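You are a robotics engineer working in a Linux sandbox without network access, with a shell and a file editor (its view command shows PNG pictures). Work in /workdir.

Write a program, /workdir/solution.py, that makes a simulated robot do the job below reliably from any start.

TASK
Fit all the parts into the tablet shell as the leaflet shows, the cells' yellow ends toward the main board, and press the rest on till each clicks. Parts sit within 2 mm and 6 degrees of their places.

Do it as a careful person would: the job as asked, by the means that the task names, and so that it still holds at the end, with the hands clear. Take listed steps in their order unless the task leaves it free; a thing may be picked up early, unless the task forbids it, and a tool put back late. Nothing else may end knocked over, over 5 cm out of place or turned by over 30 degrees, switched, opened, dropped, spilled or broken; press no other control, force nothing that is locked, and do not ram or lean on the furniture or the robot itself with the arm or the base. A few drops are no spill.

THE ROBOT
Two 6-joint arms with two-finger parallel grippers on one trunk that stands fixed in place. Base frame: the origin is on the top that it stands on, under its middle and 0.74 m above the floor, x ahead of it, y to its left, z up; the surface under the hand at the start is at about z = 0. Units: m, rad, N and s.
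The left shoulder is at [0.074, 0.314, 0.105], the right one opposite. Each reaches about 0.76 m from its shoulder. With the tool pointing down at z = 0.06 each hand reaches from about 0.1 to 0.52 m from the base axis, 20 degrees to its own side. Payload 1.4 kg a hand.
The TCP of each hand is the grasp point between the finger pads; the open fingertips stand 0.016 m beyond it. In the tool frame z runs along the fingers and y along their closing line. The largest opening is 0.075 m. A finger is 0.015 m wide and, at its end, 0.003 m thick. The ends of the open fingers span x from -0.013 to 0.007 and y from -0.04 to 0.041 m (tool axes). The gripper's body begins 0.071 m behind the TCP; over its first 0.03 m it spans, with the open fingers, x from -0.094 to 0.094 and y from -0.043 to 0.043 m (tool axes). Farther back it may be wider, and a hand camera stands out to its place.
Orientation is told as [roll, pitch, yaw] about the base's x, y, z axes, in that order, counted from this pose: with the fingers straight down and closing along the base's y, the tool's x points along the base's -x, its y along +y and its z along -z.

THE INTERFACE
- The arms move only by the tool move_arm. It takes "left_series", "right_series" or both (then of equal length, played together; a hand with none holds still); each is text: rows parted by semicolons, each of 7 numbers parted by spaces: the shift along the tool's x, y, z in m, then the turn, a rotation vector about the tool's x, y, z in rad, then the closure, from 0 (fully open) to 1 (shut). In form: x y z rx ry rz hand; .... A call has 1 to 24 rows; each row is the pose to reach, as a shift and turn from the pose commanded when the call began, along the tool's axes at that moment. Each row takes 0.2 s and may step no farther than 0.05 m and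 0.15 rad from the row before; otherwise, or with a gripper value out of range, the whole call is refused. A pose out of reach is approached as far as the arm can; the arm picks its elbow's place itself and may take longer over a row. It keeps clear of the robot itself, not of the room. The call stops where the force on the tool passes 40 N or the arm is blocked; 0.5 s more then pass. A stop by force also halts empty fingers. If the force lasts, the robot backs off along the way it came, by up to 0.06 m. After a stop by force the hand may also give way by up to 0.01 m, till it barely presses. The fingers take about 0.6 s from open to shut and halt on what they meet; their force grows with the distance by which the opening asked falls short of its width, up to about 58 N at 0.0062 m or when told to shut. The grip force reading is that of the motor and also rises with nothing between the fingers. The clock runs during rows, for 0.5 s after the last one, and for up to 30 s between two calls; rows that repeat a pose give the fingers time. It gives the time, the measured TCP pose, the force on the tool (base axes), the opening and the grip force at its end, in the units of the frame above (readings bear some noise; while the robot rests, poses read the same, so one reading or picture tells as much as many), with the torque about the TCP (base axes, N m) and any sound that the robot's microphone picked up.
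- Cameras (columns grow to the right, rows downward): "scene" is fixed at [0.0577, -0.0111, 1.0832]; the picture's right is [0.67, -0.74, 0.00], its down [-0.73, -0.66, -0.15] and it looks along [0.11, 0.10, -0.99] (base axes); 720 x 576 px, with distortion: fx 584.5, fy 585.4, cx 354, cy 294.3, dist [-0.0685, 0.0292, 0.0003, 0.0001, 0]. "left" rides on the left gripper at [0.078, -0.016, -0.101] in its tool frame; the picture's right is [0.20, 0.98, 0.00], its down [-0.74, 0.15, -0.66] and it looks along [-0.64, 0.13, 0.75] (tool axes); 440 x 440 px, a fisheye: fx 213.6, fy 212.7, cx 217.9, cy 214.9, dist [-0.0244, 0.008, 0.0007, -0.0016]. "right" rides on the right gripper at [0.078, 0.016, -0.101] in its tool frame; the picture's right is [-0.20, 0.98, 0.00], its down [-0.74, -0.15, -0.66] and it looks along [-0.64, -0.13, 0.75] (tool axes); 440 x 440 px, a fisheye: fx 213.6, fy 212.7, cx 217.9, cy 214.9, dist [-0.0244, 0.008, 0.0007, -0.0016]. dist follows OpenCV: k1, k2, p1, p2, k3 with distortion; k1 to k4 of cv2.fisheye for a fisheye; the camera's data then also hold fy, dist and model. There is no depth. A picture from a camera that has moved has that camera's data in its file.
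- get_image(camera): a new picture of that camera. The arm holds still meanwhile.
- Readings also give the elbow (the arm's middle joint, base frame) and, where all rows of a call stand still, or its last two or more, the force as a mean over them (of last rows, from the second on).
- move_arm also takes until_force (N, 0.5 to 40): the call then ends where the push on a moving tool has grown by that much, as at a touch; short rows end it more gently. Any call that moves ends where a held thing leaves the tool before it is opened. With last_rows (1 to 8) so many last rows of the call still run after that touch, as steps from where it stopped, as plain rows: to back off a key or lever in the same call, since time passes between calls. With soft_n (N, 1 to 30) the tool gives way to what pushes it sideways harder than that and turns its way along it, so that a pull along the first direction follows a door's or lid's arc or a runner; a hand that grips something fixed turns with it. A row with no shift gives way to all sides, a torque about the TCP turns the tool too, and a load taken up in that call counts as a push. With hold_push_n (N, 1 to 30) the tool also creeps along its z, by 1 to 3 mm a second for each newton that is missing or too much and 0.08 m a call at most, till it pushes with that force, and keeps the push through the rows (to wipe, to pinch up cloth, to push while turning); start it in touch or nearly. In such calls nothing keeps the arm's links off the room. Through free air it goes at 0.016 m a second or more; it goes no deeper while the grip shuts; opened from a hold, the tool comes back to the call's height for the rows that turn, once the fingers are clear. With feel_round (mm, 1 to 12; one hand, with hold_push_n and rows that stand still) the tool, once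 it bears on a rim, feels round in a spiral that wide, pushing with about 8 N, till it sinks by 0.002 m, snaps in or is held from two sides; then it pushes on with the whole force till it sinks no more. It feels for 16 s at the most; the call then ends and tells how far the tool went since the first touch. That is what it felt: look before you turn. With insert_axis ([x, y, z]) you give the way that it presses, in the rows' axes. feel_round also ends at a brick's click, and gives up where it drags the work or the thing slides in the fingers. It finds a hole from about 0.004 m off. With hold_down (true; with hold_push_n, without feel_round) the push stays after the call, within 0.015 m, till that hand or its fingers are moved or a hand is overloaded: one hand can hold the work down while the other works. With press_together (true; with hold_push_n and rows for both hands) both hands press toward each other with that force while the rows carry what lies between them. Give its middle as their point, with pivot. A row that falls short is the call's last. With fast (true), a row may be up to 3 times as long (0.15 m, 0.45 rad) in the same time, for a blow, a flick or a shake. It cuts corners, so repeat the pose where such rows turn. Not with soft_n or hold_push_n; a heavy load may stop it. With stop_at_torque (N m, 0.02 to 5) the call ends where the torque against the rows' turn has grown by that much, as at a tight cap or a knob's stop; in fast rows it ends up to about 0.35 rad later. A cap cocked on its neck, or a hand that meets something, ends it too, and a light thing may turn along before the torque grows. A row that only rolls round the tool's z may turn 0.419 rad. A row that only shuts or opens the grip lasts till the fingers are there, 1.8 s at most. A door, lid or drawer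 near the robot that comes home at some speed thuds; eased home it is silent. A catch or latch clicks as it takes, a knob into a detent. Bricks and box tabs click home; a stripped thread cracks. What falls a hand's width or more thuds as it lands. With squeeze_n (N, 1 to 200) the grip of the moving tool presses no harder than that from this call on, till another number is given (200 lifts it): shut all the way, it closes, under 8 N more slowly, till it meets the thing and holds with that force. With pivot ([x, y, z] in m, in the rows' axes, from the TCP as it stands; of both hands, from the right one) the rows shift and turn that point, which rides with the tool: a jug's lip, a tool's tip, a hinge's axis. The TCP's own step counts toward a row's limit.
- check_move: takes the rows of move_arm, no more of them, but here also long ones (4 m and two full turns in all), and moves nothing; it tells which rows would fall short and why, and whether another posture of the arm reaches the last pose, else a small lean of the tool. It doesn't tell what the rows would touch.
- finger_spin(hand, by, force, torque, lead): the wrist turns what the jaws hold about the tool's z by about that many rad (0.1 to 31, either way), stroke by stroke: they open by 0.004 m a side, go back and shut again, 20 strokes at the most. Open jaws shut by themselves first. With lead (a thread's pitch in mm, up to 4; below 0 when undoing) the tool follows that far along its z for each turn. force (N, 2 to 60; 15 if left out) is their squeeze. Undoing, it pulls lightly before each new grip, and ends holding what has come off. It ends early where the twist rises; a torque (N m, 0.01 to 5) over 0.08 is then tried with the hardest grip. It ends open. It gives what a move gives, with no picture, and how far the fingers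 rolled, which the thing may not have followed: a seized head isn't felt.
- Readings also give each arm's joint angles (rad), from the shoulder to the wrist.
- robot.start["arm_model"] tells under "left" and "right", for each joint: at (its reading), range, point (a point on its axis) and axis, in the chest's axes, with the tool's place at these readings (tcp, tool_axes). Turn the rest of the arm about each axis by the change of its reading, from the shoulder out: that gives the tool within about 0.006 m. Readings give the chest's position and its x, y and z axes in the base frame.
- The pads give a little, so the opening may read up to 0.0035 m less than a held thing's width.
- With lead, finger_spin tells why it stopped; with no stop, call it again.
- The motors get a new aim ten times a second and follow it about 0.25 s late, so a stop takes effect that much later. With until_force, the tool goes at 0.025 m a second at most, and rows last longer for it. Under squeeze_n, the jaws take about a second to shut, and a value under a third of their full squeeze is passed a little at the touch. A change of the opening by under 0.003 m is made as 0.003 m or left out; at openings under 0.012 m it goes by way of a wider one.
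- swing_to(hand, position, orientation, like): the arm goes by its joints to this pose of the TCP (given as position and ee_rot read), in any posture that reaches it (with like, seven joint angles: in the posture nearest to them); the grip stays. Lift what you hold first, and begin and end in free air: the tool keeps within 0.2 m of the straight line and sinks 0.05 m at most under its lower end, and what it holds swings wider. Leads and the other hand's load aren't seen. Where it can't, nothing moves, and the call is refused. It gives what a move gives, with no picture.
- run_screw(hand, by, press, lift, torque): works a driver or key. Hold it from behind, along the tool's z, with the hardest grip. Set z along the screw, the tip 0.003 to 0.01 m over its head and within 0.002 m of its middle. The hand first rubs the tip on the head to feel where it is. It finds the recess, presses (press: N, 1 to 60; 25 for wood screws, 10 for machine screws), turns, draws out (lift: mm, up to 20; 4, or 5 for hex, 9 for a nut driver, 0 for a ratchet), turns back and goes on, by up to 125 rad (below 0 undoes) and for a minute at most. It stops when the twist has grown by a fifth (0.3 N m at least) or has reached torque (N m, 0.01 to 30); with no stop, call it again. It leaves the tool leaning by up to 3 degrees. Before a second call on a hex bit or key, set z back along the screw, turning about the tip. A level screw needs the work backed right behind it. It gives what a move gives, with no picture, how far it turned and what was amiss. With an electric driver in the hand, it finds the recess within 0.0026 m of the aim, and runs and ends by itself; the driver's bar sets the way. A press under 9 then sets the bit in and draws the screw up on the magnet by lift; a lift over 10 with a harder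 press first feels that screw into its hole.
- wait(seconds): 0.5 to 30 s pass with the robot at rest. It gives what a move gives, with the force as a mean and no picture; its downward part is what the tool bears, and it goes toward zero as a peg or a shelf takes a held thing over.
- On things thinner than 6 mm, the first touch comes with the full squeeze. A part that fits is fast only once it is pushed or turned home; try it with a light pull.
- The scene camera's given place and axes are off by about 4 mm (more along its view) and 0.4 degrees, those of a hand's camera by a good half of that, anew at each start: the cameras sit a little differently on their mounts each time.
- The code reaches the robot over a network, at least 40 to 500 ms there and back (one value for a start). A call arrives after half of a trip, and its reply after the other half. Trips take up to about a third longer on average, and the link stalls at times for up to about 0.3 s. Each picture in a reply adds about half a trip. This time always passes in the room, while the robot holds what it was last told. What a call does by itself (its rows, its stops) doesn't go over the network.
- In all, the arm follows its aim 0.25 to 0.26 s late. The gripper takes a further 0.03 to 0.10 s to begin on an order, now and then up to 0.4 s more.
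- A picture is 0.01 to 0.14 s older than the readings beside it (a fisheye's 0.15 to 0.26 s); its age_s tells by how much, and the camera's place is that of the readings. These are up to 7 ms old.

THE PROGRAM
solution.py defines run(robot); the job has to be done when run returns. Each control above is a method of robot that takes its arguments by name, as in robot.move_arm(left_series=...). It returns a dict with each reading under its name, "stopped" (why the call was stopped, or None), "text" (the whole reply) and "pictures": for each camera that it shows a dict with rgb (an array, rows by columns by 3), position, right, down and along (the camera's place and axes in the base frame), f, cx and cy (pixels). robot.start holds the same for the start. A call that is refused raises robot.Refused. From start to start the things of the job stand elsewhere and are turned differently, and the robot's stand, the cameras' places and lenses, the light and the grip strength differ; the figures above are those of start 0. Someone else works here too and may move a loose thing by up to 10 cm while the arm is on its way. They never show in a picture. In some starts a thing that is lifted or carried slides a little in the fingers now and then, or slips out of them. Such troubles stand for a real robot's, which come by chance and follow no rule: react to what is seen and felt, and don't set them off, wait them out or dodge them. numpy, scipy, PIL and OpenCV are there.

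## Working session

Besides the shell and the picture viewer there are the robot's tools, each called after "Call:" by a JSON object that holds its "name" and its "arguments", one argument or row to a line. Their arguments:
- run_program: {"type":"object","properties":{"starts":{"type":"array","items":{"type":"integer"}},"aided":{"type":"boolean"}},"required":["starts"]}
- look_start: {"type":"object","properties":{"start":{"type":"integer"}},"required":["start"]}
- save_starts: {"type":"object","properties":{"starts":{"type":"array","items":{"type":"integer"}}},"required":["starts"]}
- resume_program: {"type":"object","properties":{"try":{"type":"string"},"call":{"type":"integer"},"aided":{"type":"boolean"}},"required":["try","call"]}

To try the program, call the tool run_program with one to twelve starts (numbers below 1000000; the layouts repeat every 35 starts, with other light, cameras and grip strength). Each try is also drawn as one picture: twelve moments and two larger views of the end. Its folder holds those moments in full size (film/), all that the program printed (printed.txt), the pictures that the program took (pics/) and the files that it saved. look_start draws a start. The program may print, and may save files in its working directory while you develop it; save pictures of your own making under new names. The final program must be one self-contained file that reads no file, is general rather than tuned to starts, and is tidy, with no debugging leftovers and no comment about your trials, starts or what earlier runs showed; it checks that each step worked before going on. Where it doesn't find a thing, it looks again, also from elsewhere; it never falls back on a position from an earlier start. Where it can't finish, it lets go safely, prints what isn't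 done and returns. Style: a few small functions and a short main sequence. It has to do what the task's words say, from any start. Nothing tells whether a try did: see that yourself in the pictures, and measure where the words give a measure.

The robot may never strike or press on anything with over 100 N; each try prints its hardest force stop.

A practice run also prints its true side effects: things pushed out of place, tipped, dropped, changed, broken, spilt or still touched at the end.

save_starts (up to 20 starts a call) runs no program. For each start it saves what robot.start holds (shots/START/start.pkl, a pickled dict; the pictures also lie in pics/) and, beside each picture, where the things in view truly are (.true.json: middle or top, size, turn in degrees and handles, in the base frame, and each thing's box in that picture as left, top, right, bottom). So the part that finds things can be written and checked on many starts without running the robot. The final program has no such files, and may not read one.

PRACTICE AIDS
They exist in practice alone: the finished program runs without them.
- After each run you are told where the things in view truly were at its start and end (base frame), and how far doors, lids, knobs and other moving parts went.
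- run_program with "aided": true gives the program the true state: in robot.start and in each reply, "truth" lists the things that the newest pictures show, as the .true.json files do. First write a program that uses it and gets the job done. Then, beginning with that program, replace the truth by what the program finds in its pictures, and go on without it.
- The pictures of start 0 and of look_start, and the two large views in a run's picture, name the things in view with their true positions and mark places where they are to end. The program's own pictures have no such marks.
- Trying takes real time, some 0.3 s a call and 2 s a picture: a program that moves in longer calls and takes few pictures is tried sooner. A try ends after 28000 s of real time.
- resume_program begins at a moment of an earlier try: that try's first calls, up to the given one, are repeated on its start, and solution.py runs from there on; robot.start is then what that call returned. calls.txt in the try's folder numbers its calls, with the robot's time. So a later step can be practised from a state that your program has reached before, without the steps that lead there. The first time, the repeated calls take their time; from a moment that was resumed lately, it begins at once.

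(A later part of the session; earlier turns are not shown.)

```bash
cd /workdir && cat src/p2_shapes.py src/p3_belief.py
```

```text
# ---------------------------------------------------------------- shapes (mm), as the leaflet shows them

ALU, PATCH, BLACK, DARK = (130, 130, 137, 35), (88, 88, 93, 12), (38, 38, 40, 10), (55, 54, 54, 12)
WHITE, PAPER, STEEL, MESH = (180, 183, 183, 15), (205, 203, 195, 20), (150, 148, 145, 60), (115, 112, 112, 25)
GOLD, BLUE, GREEN, YELLOW = (190, 160, 70, 40), (35, 50, 100, 20), (35, 85, 55, 18), (205, 160, 45, 20)
FILM, COPPER, ORANGE, RUBBER = (190, 110, 40, 20), (170, 85, 40, 35), (215, 105, 40, 20), (45, 44, 43, 10)
RIM, VENT, CHIP = (190, 190, 190, 60), (110, 110, 110, 50), (28, 28, 29, 10)
BOTH = -1, 1

# In the leaflet's order: the places in the shell, whose x runs to the right and y toward the main board.
SEATS = {
    'main board': [(0, 48, 19.3)],
    'charging board': [(0, -67, 18)],
    'cell': [(-40, -14, 18), (40, -14, 18)],
    'motor': [(-99, 0, 18)],
    'large camera': [(-70, 50, 18)],
    'small camera': [(70, 50, 18)],
    'speaker': [(99 * s, 48 * t, 18) for s in BOTH for t in BOTH],
    'long can': [(-24, 54, 21.9)],
    'short can': [(22, 54, 21.9)],
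    'long ribbon': [(0, -13.3, 22.9)],
    'short ribbon': [(-40, 25.4, 22.9), (40, 25.4, 22.9)],
    'spreader': [(-3, 54, 23.9)],
}

# The pedestals of the two trays, with the turn (degrees) of what lies on each.
STANDS = {
    'left tray': [('cell', -42, 75, 0), ('cell', 42, 75, 0), *[('speaker', x, -15, 0) for x in (-66, -22, 22, 66)],
                  ('motor', -50, -85, 0), ('large camera', 0, -85, 0), ('small camera', 50, -85, 0)],
    'right tray': [('main board', -22, 92, 0), ('spreader', -25, 38, 0), ('long can', 5, -12, 0),
                   ('short can', -55, -12, 0), ('charging board', -48, -80.5, 180), ('short ribbon', 18, -80.5, 0),
                   ('short ribbon', 62, -80.5, 0), ('long ribbon', 66, 55, 0)],
}
STREWN = 'main board', 'cell'
SHINY = 'motor', 'large camera', 'small camera', 'long can', 'short can'
SYMMETRY = {'motor': 40, 'large camera': 4, 'small camera': 4, 'main board': 1, 'charging board': 1, 'cell': 1}


def socket(x, y, width, length, bottom, top):
    return [box(x, y, width, length, bottom, top, BLACK), box(x, y, 9.24, 2.08, top, top + .05, GOLD)]


def fence(x, width):
    return [box(x, 5.9, width, 16, 1.36, 2.79, STEEL), box(x, 5.9, width - 4.4, 11.6, 2.79, 2.84, CHIP)]


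def lens(width, bottom, top):
    return box(0, 0, width, width, bottom, top, BLACK, BLACK, width / 2)


def plate(y, width, length, top):
    """Polished steel with a bright rim; its sides mirror the ground and don't show."""
    low, high = outline(width, length) + (0, y), outline(width - 1, length - 1) + (0, y)
    return Solid(np.c_[low, [top - .8] * 4], np.c_[high, [top] * 4], STEEL, RIM, 't')


def can(width):
    return [plate(0, width, 16, 2), *[box(s * width / 4, 4 * t, 1.3, 1.3, 2, 2.02, VENT) for s in BOTH for t in BOTH]]


def ribbon(length):
    return [box(0, 0, 10, length - 13, .3, .7, FILM), *[plate(s * (length - 8) / 2, 12, 8, 2) for s in BOTH]]


SHAPES = {
    'main board': [box(0, 0, 104, 32, 0, 1.36, GREEN), *fence(-24, 30), *fence(22, 22),
                   *[solid for x in (-40, 0, 40) for solid in socket(x, -11.58, 11.77, 5.49, 1.36, 3.78)]],
    'charging board': [box(0, 0, 44, 16, 0, 1.84, BLUE), box(0, -4.5, 8.98, 6.79, 1.84, 4.79, STEEL),
                       *[box(17.93 * s, 0, 6.22, 11.2, 1.84, 4.42, DARK) for s in BOTH],
                       *socket(0, 3.97, 11.78, 5.1, 1.84, 5)],
    'cell': [box(0, 0, 55, 66, 0, 4.87, STEEL, STEEL, edges='b'), box(0, -4.05, 53.97, 56.3, 4.87, 4.92, DARK, DARK),
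             box(0, 28.16, 53.54, 8.48, 4.87, 4.97, YELLOW, YELLOW), box(0, -19.48, 53.97, 8.26, 4.87, 4.97, PAPER, PAPER)],
    'motor': [box(0, 0, 12, 12, 0, 4.55, GOLD, radius=6), box(0, 0, 4.99, 4.99, 4.55, 4.85, BLACK, radius=2.495)],
    'large camera': [box(0, 0, 15, 15, 0, 6.08, STEEL, STEEL, edges='t'), lens(11.21, 6.08, 7.59)],
    'small camera': [box(0, 0, 11, 11, 0, 5.04, STEEL, STEEL, edges='t'), lens(7.82, 5.04, 6.66)],
    'speaker': [box(0, 0, 20, 34, 0, 5.52, DARK, BLACK), box(0, 0, 14.4, 20.5, 5.52, 5.57, MESH)],
    'long can': can(30),
    'short can': can(22),
    'long ribbon': ribbon(108),
    'short ribbon': ribbon(30),
    'spreader': [box(0, 0, 80, 18, 0, 1.1, COPPER)],
}

# Where a part can be gripped: x, y, quarter turns of the hand, width, top of the gripped sides, lowest fingertip.
HANDLES = {
    'main board': [(x, -11.6, quarter, width, 3.8, 1.4) for x in (0, -40, 40) for quarter, width in enumerate((5.5, 11.8))]
                  + [(x, 0, 0, 32, 1.3, -9) for x in (0, -21, 21)],
    'charging board': [(0, 4, 1, 11.8, 5, 1.9)] + [(x, 0, 0, 16, 1.5, -9) for x in (0, -9, 9)],
    'cell': [handle for s in (0, -12, 12) for handle in ((s, 0, 0, 66, 4.8, -9), (0, s, 1, 55, 4.8, -9))],
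    'motor': [(0, 0, quarter, 12, 4, 0) for quarter in (0, 1)],
    'large camera': [(0, 0, quarter, 15, 5, 0) for quarter in (0, 1)],
    'small camera': [(0, 0, quarter, 11, 4.5, 0) for quarter in (0, 1)],
    'speaker': [(0, 0, 0, 34, 5.5, -9), (0, 0, 1, 20, 5.5, -9)],
    'long can': [(0, 0, 0, 16, 1.7, -9), (0, 0, 1, 30, 1.7, -9)],
    'short can': [(0, 0, 0, 16, 1.7, -9), (0, 0, 1, 22, 1.7, -9)],
    'long ribbon': [(0, y, 1, 10, .7, -9) for y in (0, -22, 22)] + [(0, 50 * s, 1, 12, 2, -9) for s in BOTH],
    'short ribbon': [(0, 0, 1, 10, .7, -9), (0, 0, 0, 30, 2, -9), (0, -11, 1, 12, 2, -9), (0, 11, 1, 12, 2, -9)],
    'spreader': [(x, 0, 0, 18, 1, -9) for x in (0, -16, 16, -31, 31)],
}


def extent(name):
    return np.concatenate([solid.corners for solid in SHAPES[name]]).max(0)[:2] / MM


def guides(name, x, y):
    """The mark on the shell's floor under a part, and the angles at its corners."""
    half = extent(name).round(1)
    (a, b), (along, across), top = half + .35, np.minimum(7, .6 * half), 21.1 if name == 'main board' else 20
    solids = [box(x, y, *(2 * half - 2), 18, 18.05, PATCH)]
    for s, t in itertools.product(BOTH, BOTH):
        solids += [box(x + s * (a + .75 - along / 2), y + t * (b + .75), along + 1.5, 1.5, 18, top, BLACK, BLACK, edges='t'),
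                   box(x + s * (a + .75), y + t * (b - across / 2), 1.5, across, 18, top, BLACK, BLACK, edges='t')]
    return solids


def shell_shape():
    solids = [box(0, 0, 275, 139, 0, 10, DARK, edges='t'), box(0, 0, 244, 164, 16, 18, ALU, radius=10, edges='')]
    for s in BOTH:
        solids += [box(120.75 * s, 0, 2.5, 144, 16, 21.6, ALU, edges='t'), box(0, 80.75 * s, 224, 2.5, 16, 21.6, ALU, edges='t')]
        solids += [box(128 * s, 45 * t, 12, 30, 10, 20, ORANGE, edges='t') for t in BOTH]
    solids += [box(x, 48, 8, 28, 18, 19.3, ALU) for x in (-44, 0, 44)]
    return solids + [solid for name in SEATS for x, y, z in SEATS[name] if z < 20 for solid in guides(name, x, y)]


def tray_shape(stands):
    return [box(0, 0, 170, 236, 0, 5.21, WHITE, radius=6.36, edges='t'),
            *[box(x, y, *(2 * extent(name).round(1) - 6), 5.21, 12, WHITE) for name, x, y, _ in stands]]


def finger_shape(side):
    cuts = [(-5.3, 5.35, .3, 2.75, -.8), (-16.7, 5.45, .2, 5.05, -13.9), (-30.1, 5.7, 1.1, 7.5, -28.2), (-42.4, 5.9, 4.2, 28.5, -78.8)]
    rings = [np.c_[outline(x1 - x0, y1 - y0) + ((x0 + x1) / 2, side * (y0 + y1) / 2), [z] * 4] for x0, x1, y0, y1, z in cuts]
    shape = [Solid(low, high, RUBBER, RUBBER, edges) for high, low, edges in zip(rings, rings[1:], ('tv', 'v', 'v'))]
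    for solid in shape:
        solid.face[:] = 0
    shape[-1].edges[:, 0] = shape[-1].edges.mean(1)
    return shape


SHAPES.update({name: tray_shape(stands) for name, stands in STANDS.items()}, shell=shell_shape())


# ---------------------------------------------------------------- belief

class World:
    """One Kalman filter over the poses of all bodies, each told relative to its parent."""

    def __init__(self):
        self.bodies, self.cov = [], np.zeros((0, 0))

    def jacobian(self, body, reference=None):
        """How the state moves a body, in its own axes, relative to another."""
        matrix, back = np.zeros((6, len(self.cov))), inv(body.pose())
        for sign, end in ((1, body), (-1, reference)):
            for link in end.chain() if end else []:
                matrix[:, link.slot] += sign * adjoint(back @ link.pose()) @ link.basis
        return matrix

    def shift(self, change):
        for body in self.bodies:
            if change[body.slot].any():
                body.nudge(change[body.slot])

    def tie(self, body, reference, pose, spread):
        """Take in that a body has this pose relative to another; false if that is not believable."""
        slopes, miss = self.jacobian(body, reference), twist(inv(body.seen_from(reference)) @ pose)
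        weight = inv(slopes @ self.cov @ slopes.T + np.diag(np.square(spread)) * MM ** 2)
        if miss @ weight @ miss > 40:
            return False
        gain = self.cov @ slopes.T @ weight
        self.shift(gain @ miss)
        self.cov = self.cov - gain @ slopes @ self.cov
        return True

    def save(self):
        return self.cov.copy(), [dict(vars(body)) for body in self.bodies]

    def restore(self, saved):
        self.cov = saved[0].copy()
        for body, fields in zip(self.bodies, saved[1]):
            vars(body).update(fields)


class Body:
    basis = np.eye(6)

    def __init__(self, world, parent, local, spread, solids=()):
        self.world, self.solids = world, solids
        self.slot = slice(len(world.cov), len(world.cov) + 6)
        world.cov = np.pad(world.cov, (0, 6))
        world.bodies.append(self)
        self.put(parent, local, spread)

    def put(self, parent, local, spread):
        """Forget what was known; spread is along and about the body's axes (mm, mrad)."""
        self.parent, self.local = parent, local
        self.world.cov[self.slot] = self.world.cov[:, self.slot] = 0
        self.loosen(spread)

    def loosen(self, spread):
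        self.world.cov[self.slot, self.slot] += np.diag(np.square(spread)) * MM ** 2

    def nudge(self, step):
        self.local = self.local @ untwist(step)

    def pose(self):
        return self.parent.pose() @ self.local if self.parent else self.local

    def seen_from(self, other):
        return inv(other.pose()) @ self.pose()

    def chain(self):
        return (self.parent.chain() if self.parent else []) + [self]


class Camera(Body):
    gain = None
```

View /workdir/runs/061_start423/film.png

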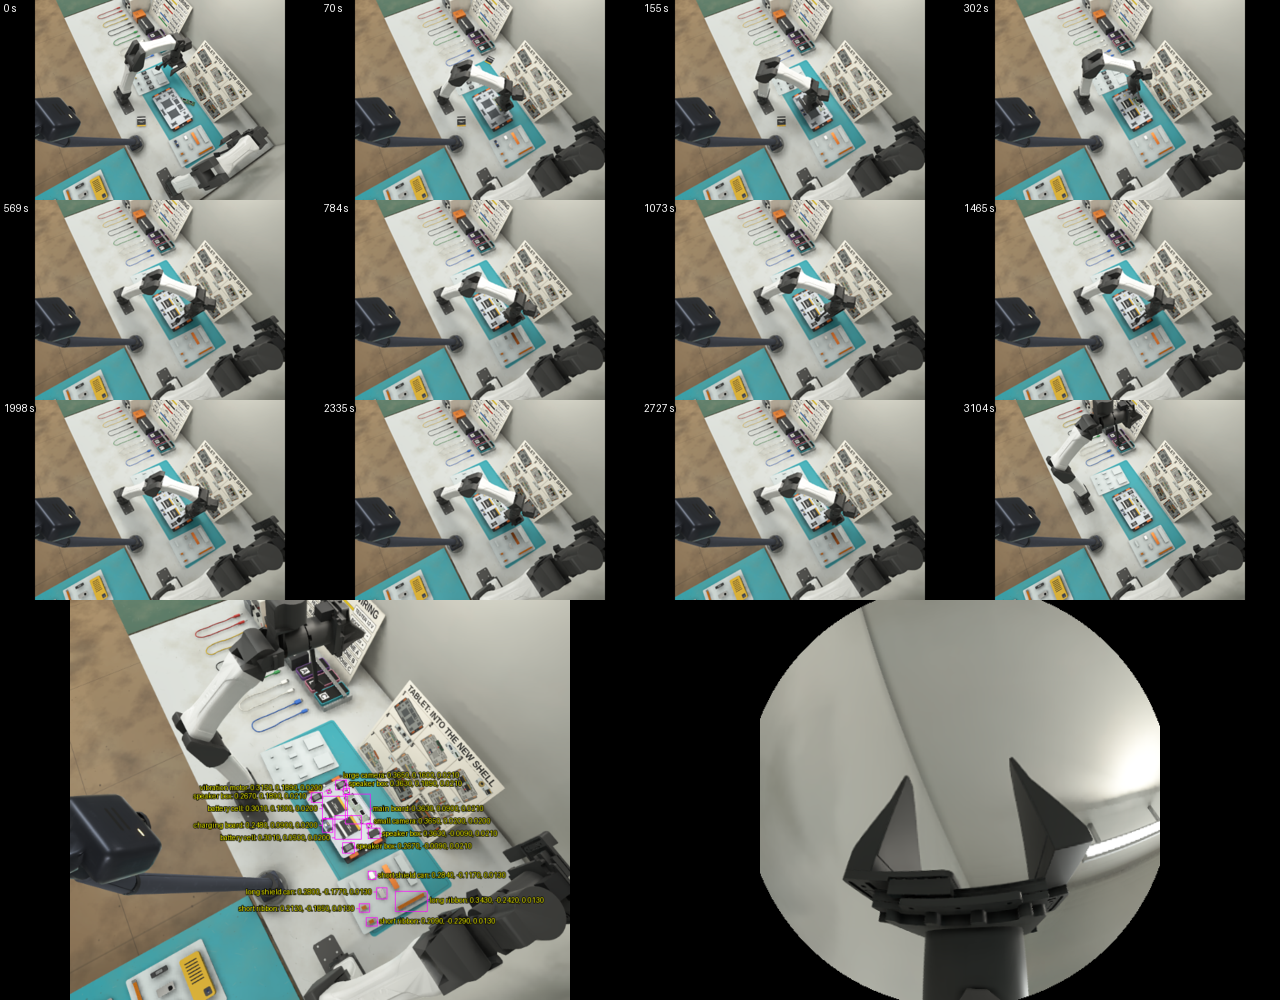

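```bash
cd /workdir && cat dev/t120.py; ls runs/061_start423/pics | wc -l; ls runs/061_start423/pics | sed -n '1,10p;$p'; sed -n '1,5p;440,470p' runs/061_start423/calls.txt | cut -c1-250
```

```text
import sys, json, glob, cv2, numpy as np
# crops of the hand pictures round a base point: t120 DIR x y z from to [half]
d=sys.argv[1]; P=np.array(list(map(float,sys.argv[2:5]))); a,b=int(sys.argv[5]),int(sys.argv[6]); H=int(sys.argv[7]) if len(sys.argv)>7 else 45
tiles=[]
for f in sorted(glob.glob(d+'/pics/*.png')):
    n=int(f.split('/')[-1].split('_')[0])
    if not a<=n<=b or 'scene' in f: continue
    c=json.load(open(f[:-4]+'.json'))
    q=P-np.array(c['position']); x,y,z=[q@np.array(c[k]) for k in('right','down','along')]
    th=np.arctan2(np.hypot(x,y),z); r=np.hypot(x,y)
    u=c['cx']+c['f']*th*x/r; v=c['cy']+c['f']*th*y/r
    im=cv2.imread(f)
    t=cv2.getRectSubPix(im,(2*H,2*H),(float(u),float(v)))
    t=cv2.resize(t,(240,240),interpolation=cv2.INTER_CUBIC)
    cv2.putText(t,str(n),(3,16),0,.55,(0,255,255),2); tiles.append(t)
W=6
while len(tiles)%W: tiles.append(np.zeros_like(tiles[0]))
cv2.imwrite('/workdir/v/a.png',np.vstack([np.hstack(tiles[i:i+W]) for i in range(0,len(tiles),W)]))
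print(len(tiles))
1666
000_left.json
000_left.png
000_right.json
000_right.png
000_scene.json
000_scene.png
002_left.json
002_left.png
004_right.json
004_right.png
999_left.png
1 0.8 s swing_to
2 1.1 s get_image
3 2.0 s swing_to
4 2.4 s get_image
5 2.6 s get_image
440 499.8 s get_image
441 501.0 s move_arm
442 501.3 s get_image
443 502.5 s move_arm
444 502.8 s get_image
445 504.6 s move_arm
446 504.9 s get_image
447 506.5 s move_arm
448 508.4 s move_arm
449 509.2 s swing_to
450 510.4 s move_arm
451 511.4 s move_arm
452 511.7 s get_image
453 513.4 s check_move
454 514.4 s move_arm
455 514.7 s get_image
456 516.0 s check_move
457 517.2 s move_arm
458 517.5 s get_image
459 518.5 s check_move
460 518.6 s check_move
461 520.6 s move_arm
462 520.9 s get_image
463 523.7 s move_arm
464 524.7 s move_arm
465 525.0 s get_image
466 526.2 s move_arm
467 526.5 s get_image
468 528.6 s move_arm
469 528.9 s get_image
470 530.5 s move_arm
```

```bash
cd /workdir && cat src/p5_arm.py src/p7_plan.py
```

```text
# ---------------------------------------------------------------- arms

DOWN = np.diag([-1., 1, -1, 1])
TIP = flat(0, 0, .017)
OPEN = .075
JOINTS = [0, 1, 3, 4, 5, 6]
SLOP = np.array([2.5, 2.5, 2.5, 12, 12, 12])
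CRUISE = .06
SQUEEZE = 18
MARGIN = .07
UPRIGHT = np.array([0, -.15, 1.1, .7, np.pi / 2, 0])
STRETCH = np.array([0, -.5, 1, -.5, 0, 0])
LEEWAY = (.006, 0, 0), (0, .006, 0), (-.006, 0, 0), (0, -.006, 0), (0, 0, .025)


def camera_pose(picture):
    axes = np.transpose([picture['right'], picture['down'], picture['along']])
    return frame(picture['position'], Rotation.from_matrix(axes).as_matrix())


class Linkage(Body):
    """The tool where the joint readings put it once their unknown offsets are added."""

    def __init__(self, world, model, chest):
        super().__init__(world, None, np.eye(4), [60] * 6)
        axes, points = unit(np.array(model['axis'])[JOINTS]), np.array(model['point'])[JOINTS] + chest
        self.rest, self.limits = np.array(model['at'])[JOINTS], np.array(model['range'])[JOINTS].T
        self.limits[0, 2] = max(self.limits[0, 2], .25)
        self.tcp = frame(np.add(model['tcp'], chest), Rotation.from_matrix(np.transpose(model['tool_axes'])).as_matrix()) @ TIP
        self.screws = np.zeros((6, 4, 4))
        self.screws[:, :3, :3] = np.cross(np.eye(3), axes[:, None])
        self.screws[:, :3, 3] = np.cross(points, axes)
        self.base, self.sense = points[0], np.sign(axes[0, 2])
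        self.points = np.c_[points, np.ones(6)] @ inv(self.tcp).T
        self.angles, self.offsets = self.rest, np.zeros(6)

    def nudge(self, step):
        self.offsets = self.offsets + step
        self.local, self.basis = self.forward(self.angles + self.offsets)

    def forward(self, angles):
        """Tool poses and Jacobians (tool axes) for any number of postures."""
        turn = (angles - self.rest)[..., None, None]
        links = np.eye(4) + np.sin(turn) * self.screws + (1 - np.cos(turn)) * (self.screws @ self.screws)
        pose, columns = np.broadcast_to(self.tcp, links.shape[:-3] + (4, 4)), []
        for k in reversed(range(6)):
            columns.insert(0, (inv(pose) @ self.screws[k] @ pose)[..., [0, 1, 2, 2, 0, 1], [3, 3, 3, 1, 2, 0]])
            pose = links[..., k, :, :] @ pose
        return pose, np.stack(columns, -1)

    def joint(self, angles, k):
        """Where a joint is."""
        return self.forward(np.where(np.arange(6) < k, angles + self.offsets, self.rest))[0] @ self.points[k]

    def inverse(self, goals, angles=None):
        """Joint readings that bring the fingertips to any number of poses, and what they miss them by.

        Where a joint meets its limit, the orientation gives way and not the position."""
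        if angles is None:
            wrist = (goals @ [-.044, 0, -.187, 1])[..., :3] - self.base
            swing = np.arctan2(wrist[..., 1], wrist[..., 0])
            roll = (swing - np.arctan2(-goals[..., 0, 1], goals[..., 1, 1]) + np.pi) % (2 * np.pi) - np.pi
            angles = np.stack(np.broadcast_arrays(self.sense * swing, .4, 1.6, 1.1, np.pi / 2, self.sense * roll), -1)
        low, high, weight = self.limits[0] + MARGIN, self.limits[1] - MARGIN, np.repeat([1, .03], 3)
        for _ in range(25):
            angles = np.clip(angles, low, high)
            pose, jacobian = self.forward(angles + self.offsets)
            miss, free = twist(inv(pose) @ goals), True
            for _ in range(2):
                back = np.swapaxes(jacobian * weight[:, None] * free, -1, -2)
                normal = back @ np.swapaxes(back, -1, -2) + 1e-6 * np.eye(6)
                step = np.linalg.solve(normal, back @ (miss * weight)[..., None])[..., 0]
                free = np.where(step > 0, angles < high, angles > low)[..., None, :]
            if abs(step).max() < 1e-5:
                break
            angles = angles + step / np.maximum(1, abs(step).max(-1, keepdims=True) / .4)
        return np.clip(angles, low, high), miss


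class Arm:
    def __init__(self, robot, world, side, sounds):
        self.robot, self.world, self.side, self.sounds = robot, world, side, sounds
        start = robot.start
        self.links = Linkage(world, start['arm_model'][side], np.array(start['chest position']))
        self.tool = Body(world, self.links, np.eye(4), SLOP)
        self.fingers = [Body(world, self.tool, np.eye(4), [0] * 6, finger_shape(s)) for s in (-1, 1)]
        self.barred, self.parked, self.leant = [], False, False
        self.read(start)
        self.aim, self.opening = self.links.angles, self.width
        self.lag = np.array([[-3, -12, -5, -3, -4, -4.5], [3, 10, 6, 3, 4, 4.5]]) * MM
        self.camera = Camera(world, self.tool, inv(self.reading) @ camera_pose(start['pictures'][side]), [2.5] * 3 + [5] * 3)

    def read(self, reply):
        """Take over a reply's readings; the farther the arm went, the less is known of its play."""
        links, value = self.links, lambda name: np.array(reply[f'{self.side}_{name}'])
        self.reading = frame(value('position'), Rotation.from_euler('xyz', value('ee_rot')).as_matrix()) @ DOWN @ TIP
        before, angles = links.angles, value('joint angles')[JOINTS]
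        pose, jacobian = links.forward(angles)
        links.angles = angles + np.linalg.lstsq(jacobian, twist(inv(pose) @ self.reading), .01)[0] / 2
        links.nudge(0)
        keep, cov = min(.95, np.exp(-norm(links.angles - before))), self.world.cov
        cov[self.tool.slot] *= keep
        cov[:, self.tool.slot] *= keep
        self.tool.local = untwist(keep * twist(self.tool.local))
        self.tool.loosen(np.sqrt(1 - keep ** 2) * SLOP)
        self.width, self.force = float(value('grip_width')), float(value('grasp_force'))
        for finger, side in zip(self.fingers, (-1, 1)):
            finger.put(self.tool, flat(y=side * self.width / 2), [0, .2, 0, 0, 0, 0])
        for line in re.findall('heard: (.*)', reply['text']):
            self.sounds += re.findall('snap|pop', line)

    def posture(self, goals):
        """Joint readings at which the tool truly has these poses."""
        return self.links.inverse(goals @ inv(self.tool.local))[0]

    def series(self, steps):
        closure = np.clip(1 - self.opening / OPEN, 0, 1)
        return {self.side + '_series': ';'.join(' '.join(f'{value:.6f}' for value in (*step, closure)) for step in steps)}

    def steps(self, postures):
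        """The rows that lead from the present aim through these postures."""
        steps = twist(TIP @ inv(self.links.forward(self.aim)[0]) @ self.links.forward(np.array(postures))[0] @ inv(TIP))
        for before, turn in zip(steps[:, 3:], steps[1:, 3:]):
            if norm(turn - before) > np.pi:
                turn -= 2 * np.pi * unit(turn)
        return steps

    def send(self, steps, **options):
        """Play rows, each a shift and turn of the TCP; false if the call was stopped or fell short."""
        try:
            reply = self.robot.move_arm(**self.series(steps), **options)
        except self.robot.Refused:
            note('   ! refused [refused')  # dev
            return False
        self.read(reply)
        self.leant = bool(re.search('leant on|on something outside', reply['text']))
        return not (reply['stopped'] or self.leant or 'out of reach' in reply['text'])

    def play(self, postures):
        for k in range(0, len(postures), 24):
            steps, self.aim = self.steps(postures[k:k + 24]), postures[k:k + 24][-1]
            if not self.send(steps):
                self.sync()
                return False
        return True

    def path(self, start, end, rows):
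        """Postures from start to end, eased at both ends, within the size of a row."""
        while True:
            share = np.linspace(0, 1, rows + 1)[:, None]
            postures = start + (end - start) * (share - .5 * np.sin(2 * np.pi * share) / (2 * np.pi))
            poses = self.links.forward(postures)[0] @ inv(TIP)
            steps = twist(inv(poses[:-1]) @ poses[1:])
            sizes = np.c_[norm(steps[:, :3], axis=1) / .048, norm(steps[:, 3:], axis=1) / .145, abs(np.diff(postures, axis=0)) / .16]
            excess = sizes.max()
            if excess <= 1:
                return list(postures[1:])
            rows = max(rows + 1, int(rows * excess))

    def late(self):
        """True if a joint is farther from its aim than friction and the play of a stretched elbow explain."""
        behind = self.links.angles - self.aim
        return abs(behind - STRETCH * np.clip(behind[2], -.15, .15) * (self.links.angles[2] < 1)).max() > .035

    def drive(self, targets, rows=1):
        """Move through these postures; the last aim lies beyond its own by what friction holds back."""
        travel = targets[-1] - ([self.links.angles] + targets)[-2]
        way, joints = np.sign(travel) * (abs(travel) > .001), np.arange(6)
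        side = (way > 0).astype(int)
        lead = np.where(way == 0, self.lag.mean(0), self.lag[side, joints])
        postures, start = [self.aim], self.links.angles
        for target in targets[:-1] + [targets[-1] + lead]:
            postures += self.path(postures[-1], target, rows)
        done, slip = self.play(postures[1:]), 0
        if done and self.links.angles[2] < .55:
            # Nearly straight, the elbow takes its own place: the aim is then where it went.
            slip = STRETCH * np.clip(self.links.angles[2] - targets[-1][2], -.15, .15)
            self.aim = self.aim + slip
        if done and self.late():
            note('   late', self.links.angles - self.aim)  # dev
            done = self.play([self.aim] * 3) and not self.late()
            if not done:
                self.sync()
        if self.leant:
            self.barred.append(targets[-1])
            self.play(self.path(self.aim, start, 2))
        if done and self.tool.pose()[2, 3] > .002:
            left = targets[-1] + slip - self.links.angles
            gain = np.where(left * way > .8 * abs(travel), .8, .4)
            self.lag[side, joints] += gain * np.clip(left, -.006, .006) * (way != 0)
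            self.lag = np.clip(self.lag, -.025, .025)
        return done

    def go(self, goal, rows=2):
        return self.drive([self.posture(goal)], rows)

    def route(self, goal):
        """Postures that rise, cross the table without swinging wide, and come down to a pose."""
        start, base = self.tool.pose(), self.links.base[:2]
        if norm(twist(inv(start) @ goal) / [.03, .03, .1, .5, .5, .5]) < 1:
            return [self.posture(goal)]
        ends = np.array([raised(pose, max(0, CRUISE - pose[2, 3])) for pose in (start, goal)])
        first, last = self.posture(ends)
        share = np.linspace(0, 1, 2 + int(abs(last - first)[[0, 1]].max() / .35))[:, None]
        postures = first + (last - first) * share
        poses = self.links.forward(postures + self.links.offsets)[0]
        chord = poses[0, :3, 3] + (poses[-1, :3, 3] - poses[0, :3, 3]) * share
        out = poses[:, :2, 3] - base
        radius = np.minimum(norm(out, axis=1), np.maximum(.2, norm(chord[:, :2] - base, axis=1)))
        radius[1:-1] = np.maximum(radius[1:-1], .17)
        poses[:, :3, 3] = np.c_[base + unit(out) * radius[:, None], chord[:, 2]]
        return [*self.links.inverse(poses, postures)[0]] + [self.posture(goal)] * int(goal[2, 3] < CRUISE)

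    def travel(self, goal):
        return self.drive(self.route(goal))

    def admits(self, goal):
        """Ask the robot whether it would bring the tool to a pose and a little around it; what it won't is avoided from then on."""
        postures = [self.aim] + self.route(goal)
        postures = np.concatenate([np.linspace(a, b, 2 + int(abs(b - a).max() / .5))[1:] for a, b in zip(postures, postures[1:])])[-19:]
        around = self.posture(np.array([flat(*shift) @ goal for shift in LEEWAY]))
        text = self.robot.check_move(**self.series(self.steps([*postures, *around])))['text']
        if any(int(row) >= len(postures) for row in re.findall(r'(\d+) \(row', text)):
            self.barred.append(self.links.inverse(goal)[0])
            return False
        return True

    def grip(self, opening, squeeze=SQUEEZE):
        self.opening = opening
        return self.send(np.zeros((2, 6)), squeeze_n=squeeze)

    def push(self, force, by=(0, 0, 0), rows=8):
        """Press straight down with the fingertips, and shift them meanwhile."""
        axes, shares = self.tool.pose()[:3, :3], np.minimum(1, np.arange(1, rows + 1) / (rows - 3))
        return self.send(np.outer(shares, [*by @ axes, 0, 0, 0]), hold_push_n=force, insert_axis=(-axes[2]).tolist())

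    def shift(self, by, shares):
        """Move the aim by these shares of a shift, wherever it lies."""
        return self.send(np.outer(shares, [*by @ self.tool.pose()[:3, :3], 0, 0, 0]))

    def ease(self):
        """Take the pressure off and come clear, away from the arm's base if the way up is blocked."""
        height, aside = self.reading[2, 3], np.zeros(2)
        for _ in range(8):
            if not self.shift((*aside, .015), (1, 2, 3)):
                aside += .002 * unit(self.reading[:2, 3] - self.links.base[:2])
            if self.reading[2, 3] > height + .012:
                break
        self.sync()

    def rise(self, height, rows=2):
        if not self.go(raised(self.tool.pose(), height), rows):
            self.ease()

    def sync(self):
        """Command an absolute pose, so that the commanded pose is known again."""
        self.aim = self.links.angles
        pose = self.links.forward(self.aim)[0] @ inv(TIP) @ DOWN
        with contextlib.suppress(self.robot.Refused):
            self.read(self.robot.swing_to(hand=self.side, position=pose[:3, 3].tolist(),
                                          orientation=Rotation.from_matrix(pose[:3, :3]).as_euler('xyz').tolist()))

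    def park(self, parked):
        """Stand the arm upright, out of the other's way, or bring it down again."""
        folded = flat(*self.links.base[:2], .14) @ flat(.2) @ DOWN
        if parked and not self.parked:
            self.parked = self.travel(folded)
            if self.parked:
                self.drive([UPRIGHT])
        elif self.parked and not parked:
            self.parked = False
            self.drive([self.posture(folded)])

    def rest(self):
        self.read(self.robot.wait(seconds=.5))

    def view(self):
        time.sleep(.2)
        return View(self.robot.get_image(camera=self.side)['pictures'][self.side], self.camera)


# ---------------------------------------------------------------- choosing a grip

HULL = np.array([(.076, 0, -.14, 1), (-.01, .064, -.09, 1), (-.01, -.064, -.09, 1), (-.056, 0, -.13, 1)])
BULK = np.array([.015, .03, .03, .06, .05, .055])
SPREAD = np.transpose([(0, .045 * side, 0, 1) for side in BOTH])
KNUCKLE = MM * np.array([(-8.5, 3.5, -4), (-12, 3.5, -8), (-17, 4, -13), (-21, 6, -18), (-25, 7, -23), (-30, 8, -28), (-36, 14, -36), (-42, 20, -45)])
GAP, EDGE = .0035, .005
REFUSALS = 30
Way = collections.namedtuple('Way', 'cost arm grip width shallow mark target')
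NO_WAY = Way(np.inf, *[None] * 6)


def strain(bench, arm, poses):
    """Cost of bringing the tool to each pose and just above it: infinite out of reach, high near obstacles."""
    links, both = arm.links, np.array([poses, raised(poses, .015)])
    angles, miss = links.inverse(both)
    reached = ((norm(miss[..., :3], axis=-1) < MM) & (norm(miss[..., 3:], axis=-1) < .01)).all(0)
    spare = np.minimum(angles - links.limits[0], links.limits[1] - angles).min((0, -1))
    hull = np.stack([*(poses @ point for point in HULL), links.joint(angles[0], 2), links.joint(angles[0], 4)], -2)[..., :3]
    x, y, z = np.moveaxis(apply(inv(bench.shell.pose()), hull), -1, 0)
    base = np.where(z < .19, .085 - norm(hull[..., :2] - links.base[:2], axis=-1), -1)
    post, wall, table = .08 - norm(hull[..., :2] - (-.04, 0), axis=-1), x - .5, .02 - z
    leaflet, rack = np.minimum(y - .18 - .25 * z, .26 - abs(x - .04)), np.minimum(y - .16 - .6 * z, -.4 - x)
    crowded = np.maximum(0, (np.max([base, post, wall, table, leaflet, rack], 0) + BULK).max(-1))
    x, y, z, _ = np.moveaxis(inv(bench.shell.pose()) @ poses @ SPREAD, -2, 0)
    crowded = crowded + .03 * ((x < -.405) & (y > .125) & (z < .055)).any(-1)
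    reached &= (wall + BULK).max(-1) < .024
    reached &= (links.sense * angles[0, ..., 0] > -np.pi / 2) | (apply(inv(bench.shell.pose()), links.base)[0] < .25)
    for posture in arm.barred:
        reached &= norm((angles[0] - posture) / [.1, .1, .1, .1, .1, .3], axis=-1) > 1
    return np.where(reached, 12 * np.maximum(0, .2 - spare) + 35 * np.maximum(0, 1 - angles[0, ..., 2]) ** 2 + 150 * crowded, np.inf)


def finger_room(poses, widths, gap, things, margin=.0007):
    """How far the tool can sink from each pose, with the fingers anywhere from widths apart to gap wider a side."""
    rings = [(x, y, 0) for x in (-.0053, -.0018, .0018, .0053) for y in np.linspace(0, gap + .0028, 3)]
    rings += [(x, y, z) for x, thickness, z in KNUCKLE for y in (.001, gap + thickness)]
    points = np.array(rings) + np.multiply.outer(widths, [0, .5, 0])[..., None, :]
    points = np.concatenate([points, points * [1, -1, 1]], -2)
    points = points @ np.swapaxes(poses[..., :3, :3], -1, -2) + poses[..., None, :3, 3]
    return headroom(points, things, margin).min(-1)


def grips(bench, part, pose, gap=GAP, lifting=True):
    """Ways to take a part at a pose: tool poses in its axes, widths, whether the tips must touch down, marks, costs.

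    They touch down where they can't get enough of the part's sides between them otherwise,
    but not beside a ledge that they would then grip too, and they keep well above the guides round a small part.
    Narrow grips leave the part on the camera's side."""
    ways = itertools.product(enumerate(HANDLES[part.name]), (0, 2), np.arange(-6, 7) / 10, (0, -.15, .15))
    poses, sizes, marks, costs = [], [], [], []
    for (k, (x, y, quarter, *size)), half, lean, roll in ways:
        if lean < -.25 or not roll:
            poses.append(flat(x * MM, y * MM, 0, (quarter + half) * np.pi / 2) @ frame(turn=(roll, lean, 0)) @ DOWN)
            sizes.append(size)
            marks.append((k, half, lean > .15))
            hidden = poses[-1][:2, 0] @ (x, y) * MM / part.radius * (size[0] < 13)
            costs.append(4 * abs(lean) + 12 * lean ** 2 + 25 * abs(roll) + .06 * np.hypot(x, y) + .01 * size[0] + 1.6 * hidden
                         + 1.5 * part.failed.count(marks[-1]))
    poses, (widths, top, lowest) = np.array(poses), np.transpose(sizes) * MM
    dip = .0053 * abs(poses[:, 2, 0])
    footprint, height = bench.ground(part, pose, 1)
    afloat = min(0, pose[2, 3]) + max(0, (apply(pose, footprint)[:, 2] - height).min() - MM)
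    below = [afloat - finger_room(pose @ poses, *sweep, bench.known(part), margin)
             for *sweep, margin in ((widths, gap, .0007), (widths, 0, .002), (widths + 2 * gap, 0, .0007))]
    ground, inner, outer = np.maximum(lowest + dip, below)
    bite, guided = top + dip - ground, (lowest == 0) & (below[0] > below[2] + MM)
    scant = bite < (.004 if lifting else .002)
    ledge = scant & (guided | (np.maximum(ground, inner) > outer + MM)) & lifting
    shallow = scant & ~ledge
    tipping = (lowest > 0) & (headroom(apply(pose, poses[:, :3, 3] + (0, 0, .002)), bench.known(part)) > .005)
    poses[:, 2, 3] = np.where(shallow, ground, np.maximum(top - .0045 + dip / 2, ground + .0007 + MM * guided * (bite > .0025)))
    costs = costs + np.maximum(0, .003 - bite) * 700 + 4 * (bite < .0016) + 8 * (bite < .0012) + 3 * tipping + 3 * ledge
    return poses, widths, shallow, marks, costs


def release_height(bench, part, target, poses, widths):
    """How high above a target the part is let go, so that the fingers stay clear."""
    return np.maximum(.0033, .0012 - finger_room(target @ poses, widths, .002, bench.known(part)))


def choose(bench, poses, costs, limit=np.inf):
    """The arm and the number of the cheapest tool pose within a limit of strain that the robot agrees to, if there is one."""
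    for _ in range(REFUSALS):
        strains = np.array([strain(bench, arm, poses) for arm in bench.arms])
        moves = [1.5 * arm.parked + norm(twist(inv(arm.tool.pose()) @ poses)[:, 3:], axis=1) / 2 for arm in bench.arms]
        total = np.where(strains < limit, strains, np.inf) + costs + moves
        a, k = np.unravel_index(total.argmin(), total.shape)
        if total[a, k] == np.inf:
            break
        if bench.use(bench.arms[a]).admits(poses[k]):
            return bench.arms[a], k
    return None, None


def pressing(bench, point, ahead):
    """The arm and the turn of its tool for pressing on a point with the lower edge of the fingertips, which must not trail if they move ahead."""
    ways = list(itertools.product(np.arange(16) * np.pi / 8, (-.12, -.25, -.4, -.55, -.7, .12, .25, .4)))
    turns = np.array([flat(yaw=yaw) @ frame(turn=(0, lean, 0)) @ DOWN @ flat(np.sign(lean) * EDGE) for yaw, lean in ways])
    poses, leans = flat(*point) @ turns, np.array(ways)[:, 1]
    room = finger_room(poses, np.zeros(len(poses)), 0, bench.known())
    costs = 5 * abs(leans) + (leans > 0) + 700 * np.maximum(0, room.max() - room - MM) + 20 * (turns[:, :3, 3] @ ahead > 1e-6)
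    arm, k = choose(bench, poses, costs)
    return arm, arm and turns[k]


def free_seats(bench, part):
    seats = [flat(*np.array(seat) * MM) for seat in SEATS[part.name]]
    taken = [other.seat for other in bench.parts if other.seat is not None and other is not part]
    return [seat for seat in seats if not any(np.allclose(seat, other) for other in taken)]


def resting_spots(bench, part):
    """Free places on the table in front of the shell, in the shell's axes."""
    shell = bench.shell.pose()
    spots = [flat(x, -.097 - max(part.radius, .03), 0, yaw) for x in np.arange(-2, 3) * .06 for yaw in np.arange(8) * np.pi / 4]
    ring = np.array(list(itertools.product(np.linspace(-1, 1, 9), np.linspace(-1, 1, 9), [0]))) * (part.corners.max(0) + .012)
    points = np.array([apply(shell @ spot, ring) for spot in spots])
    free = (headroom(points, bench.known(part)) > points[..., 2] - MM).all(1)
    for x, y, _ in [(0, 0, 0)] + [arm.links.base for arm in bench.arms]:
        free &= (norm(points[..., :2] - (x, y), axis=-1) > (.11 if y else .06)).all(1)
    return [spot for spot, ok in zip(spots, free) if ok]


def cheapest(bench, part):
    """The cheapest way to take a part to a seat, or to a spot to regrip it at."""
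    poses, widths, shallow, marks, costs = grips(bench, part, part.pose())
    shell, seats, ways = bench.shell.pose(), free_seats(bench, part), [NO_WAY]
    picks = {arm: costs + strain(bench, arm, part.pose() @ poses) + .5 * arm.parked for arm in bench.arms}

    def offer(targets, extras):
        for arm, pick in picks.items():
            best = np.argsort(pick)[:min(np.isfinite(pick).sum(), 1500 // len(targets))]
            if len(best):
                total = pick[best] + strain(bench, arm, shell @ np.array(targets)[:, None] @ poses[best])
                for target, extra, row in zip(targets, extras, total):
                    row = row + 500 * release_height(bench, part, shell @ target, poses[best], widths[best])
                    k = best[row.argmin()]
                    ways.append(Way(row.min() + extra, arm, poses[k], widths[k], shallow[k], marks[k], target))

    offer(seats, [0] * len(seats))
    spots = resting_spots(bench, part) if min(way.cost for way in ways) > 5.7 and seats[0][2, 3] < .02 else []
    if spots:
        plain = poses[(np.array(marks)[:, 0] < 2) & (poses[:, 2, 2] < -.99)]
        onward = [strain(bench, arm, shell @ np.array(spots)[:, None] @ plain)
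                  + strain(bench, arm, shell @ np.array(seats)[:, None] @ plain).min(0) for arm in bench.arms]
        offer(spots, 3 + np.min(onward, (0, 2)))
    return min(ways, key=lambda way: way.cost)


def plan(bench, part):
    """The cheapest way that the robot agrees to; its cost is infinite if there is none."""
    for _ in range(REFUSALS):
        way = cheapest(bench, part)
        if way.arm: note('  plan %.1f' % way.cost, way.arm.side, 'lean %.2f' % way.grip[2, 0], way.mark, way.shallow, way.target[:3, 3] * 1e3)  # dev
        poses = part.pose(), way.arm and bench.shell.pose() @ way.target
        if not way.arm or all(bench.use(way.arm).admits(pose @ way.grip) for pose in poses):
            return way
    return NO_WAY


def awkwardness(bench, part, pose):
    """Cost of the easiest grip on a part at a pose."""
    poses, *_, costs = grips(bench, part, pose)
    best = np.argsort(costs)[:200]
    return min(30, *[(costs[best] + strain(bench, arm, pose @ poses[best])).min() for arm in bench.arms])


def better_place(bench, part):
    """A free spot behind a part, in its axes, and a push from there that makes it clearly easier to take; None if there is none."""
    pose, pushes = part.pose(), []
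    bar = awkwardness(bench, part, pose) - 3
    for way in np.r_[np.eye(3)[:2], -np.eye(3)[:2]]:
        spot = -way * (part.corners.max(0) + .005)
        if abs(headroom(apply(pose, [spot]), bench.known(part), .004)[0]) > .0025:
            continue
        for length in np.arange(1, 20) * .007:
            shift = flat(yaw=heading(pose))[:3, :3] @ way * length
            footprint, height = bench.ground(part, flat(*shift) @ pose, 1)
            rise = height - apply(pose, footprint)[:, 2]
            if rise.max() > .0025 or np.percentile(rise, 40) < -.003 or not bench.allowed(part, part.place() + shift):
                break
            pushes.append((awkwardness(bench, part, flat(*shift) @ pose) + 20 * length, spot, shift))
    cost, *push = min(pushes, key=lambda push: push[0], default=[bar])
    return push if cost < bar else None
```

```bash
cd /workdir && ls runs/061_start423/pics/*.png | sed 's/.*\///' | sort -n | awk -F_ '{printf "%s ", $1}' | cut -c1-2500; echo; sed -n '470,560p' runs/061_start423/calls.txt | awk '{printf "%s:%s:%s  ", $1,$2,$4}'
```

```text
000 000 000 002 004 005 006 007 014 017 021 026 029 031 034 039 045 047 049 053 057 060 068 073 076 079 084 090 092 095 098 103 105 111 117 120 122 125 130 132 134 137 139 141 143 145 149 150 158 162 164 166 171 173 175 177 179 181 184 186 188 190 192 194 197 199 207 210 212 214 218 220 222 225 229 231 233 239 243 246 249 251 253 256 258 260 262 265 267 269 272 276 278 284 290 293 295 298 300 302 305 307 309 312 317 320 322 324 326 329 331 333 336 338 340 343 347 349 351 359 363 366 368 370 373 376 378 381 385 387 393 398 401 403 405 408 410 412 415 419 421 428 432 435 437 439 443 445 447 449 451 453 455 458 462 464 466 475 479 482 484 486 488 494 498 501 505 508 510 512 515 517 519 521 524 527 531 533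 542 545 548 551 553 555 560 564 566 568 578 581 584 586 591 596 598 608 612 614 623 626 629 631 634 636 641 646 648 650 652 654 663 668 671 673 675 677 679 682 684 686 688 691 695 697 707 710 713 715 720 724 726 728 730 739 743 746 748 750 755 760 762 771 775 777 787 790 793 795 800 804 806 815 820 823 825 827 829 831 834 836 838 840 842 845 849 851 860 865 867 876 879 882 884 886 888 890 895 899 901 911 914 917 919 921 923 925 930 933 936 938 940 942 944 946 951 956 958 968 972 974 983 987 990 992 994 997 999 1001 1003 1006 1011 1013 1015 1024 1027 1030 1032 1034 1036 1038 1040 1045 1049 1051 1061 1065 1067 1069 1071 1080 1083 1086 1088 1090 1092 1097 1101 1103 1113 1117 1119 1121 1123 1132 1136 1138 1147 1151 1154 1156 1158 1161 1163 1165 1168 1170 1173 1177 1179 1188 1191 1194 1196 1198 1200 1202 1204 1206 1211 1215 1217 1219 1229 1232 1235 1237 1239 1241 1246 1251 1253 1262 1266 1268 1277 1280 1283 1285 1287 1289 1295 1300 1302 1304 1313 1317 1320 1322 1324 1326 1329 1331 1333 1335 1337 1340 1344 1346 1348 1350 1360 1363 1366 1368 1370 1372 1374 1376 1378 1383 1388 1390 1399 1403 1405 1414 1417 1420 1422 1424 1426 1428 1431 1436 1440 1442 1444 1453 1457 1459 1468 1472 1474 1476 1485 1489 1492 1494 1496 1499 1502 1504 1506 1508 1510 1513 1517 1519 1521 1530 1533 1536 1538 1540 1542 1544 1549 1553 1555 1564 1567 1570 1572 1574 1576 1578 1581 1586 1590 1592 1594 1596 1605 1608 1611 1613 1615 1617 1619 1621 1623 1625 1627 1629 1634 1639 1641 1650 1654 1656 1658 1660 1670 1674 1677 1679 1681 1683 1686 1688 1690 1692 1694 1696 1699 1703 1705 1714 1718 1720 1722 1731 1734 1737 1739 1741 1743 1748 1752 1754 1757 1766 1769 1772 1774 1776 1778 1780 1782 1787 1791 1793 1795 1797 1799 1801 1810 1813 1816 1818 1820 1822 1824 1827 1831 1833 1835 1844 1848 1852 1854 18

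470:530.5:move_arm  471:533.5:move_arm  472:533.8:get_image  473:535.3:move_arm  474:535.6:get_image  475:537.0:move_arm  476:537.4:get_image  477:538.8:move_arm  478:539.1:get_image  479:540.5:move_arm  480:540.8:get_image  481:542.4:move_arm  482:543.4:move_arm  483:543.7:get_image  484:545.0:check_move  485:547.0:move_arm  486:547.9:move_arm  487:548.2:get_image  488:549.5:move_arm  489:549.8:get_image  490:551.1:move_arm  491:553.3:move_arm  492:555.5:move_arm  493:557.7:move_arm  494:559.9:move_arm  495:561.1:move_arm  496:562.3:move_arm  497:563.1:swing_to  498:563.4:get_image  499:564.6:check_move  500:565.4:move_arm  501:565.7:get_image  502:567.8:move_arm  503:568.8:move_arm  504:569.1:get_image  505:570.4:move_arm  506:570.7:get_image  507:572.1:move_arm  508:572.4:get_image  509:573.8:move_arm  510:574.1:get_image  511:575.5:move_arm  512:576.8:move_arm  513:578.0:move_arm  514:578.8:swing_to  515:579.0:get_image  516:580.2:check_move  517:582.0:move_arm  518:583.0:move_arm  519:583.3:get_image  520:585.5:move_arm  521:585.8:get_image  522:587.2:move_arm  523:587.5:get_image  524:588.8:move_arm  525:591.0:move_arm  526:593.2:move_arm  527:595.4:move_arm  528:597.6:move_arm  529:598.8:move_arm  530:600.0:move_arm  531:600.8:swing_to  532:601.1:get_image  533:602.4:check_move  534:606.8:move_arm  535:607.1:get_image  536:609.1:move_arm  537:610.1:move_arm  538:610.4:get_image  539:611.7:move_arm  540:612.0:get_image  541:614.1:move_arm  542:615.3:move_arm  543:616.5:move_arm  544:617.3:swing_to  545:617.6:get_image  546:618.9:check_move  547:620.2:move_arm  548:621.2:move_arm  549:622.2:move_arm  550:622.5:get_image  551:624.5:move_arm  552:624.8:get_image  553:626.1:move_arm  554:628.3:move_arm  555:630.5:move_arm  556:632.7:move_arm  557:634.9:move_arm  558:636.1:move_arm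  559:637.3:move_arm  560:638.1:swing_to  
```

```bash
cd /workdir && python3 dev/t120.py runs/061_start423 0.363 -0.009 0.021 505 600 55
```

```text
30
```

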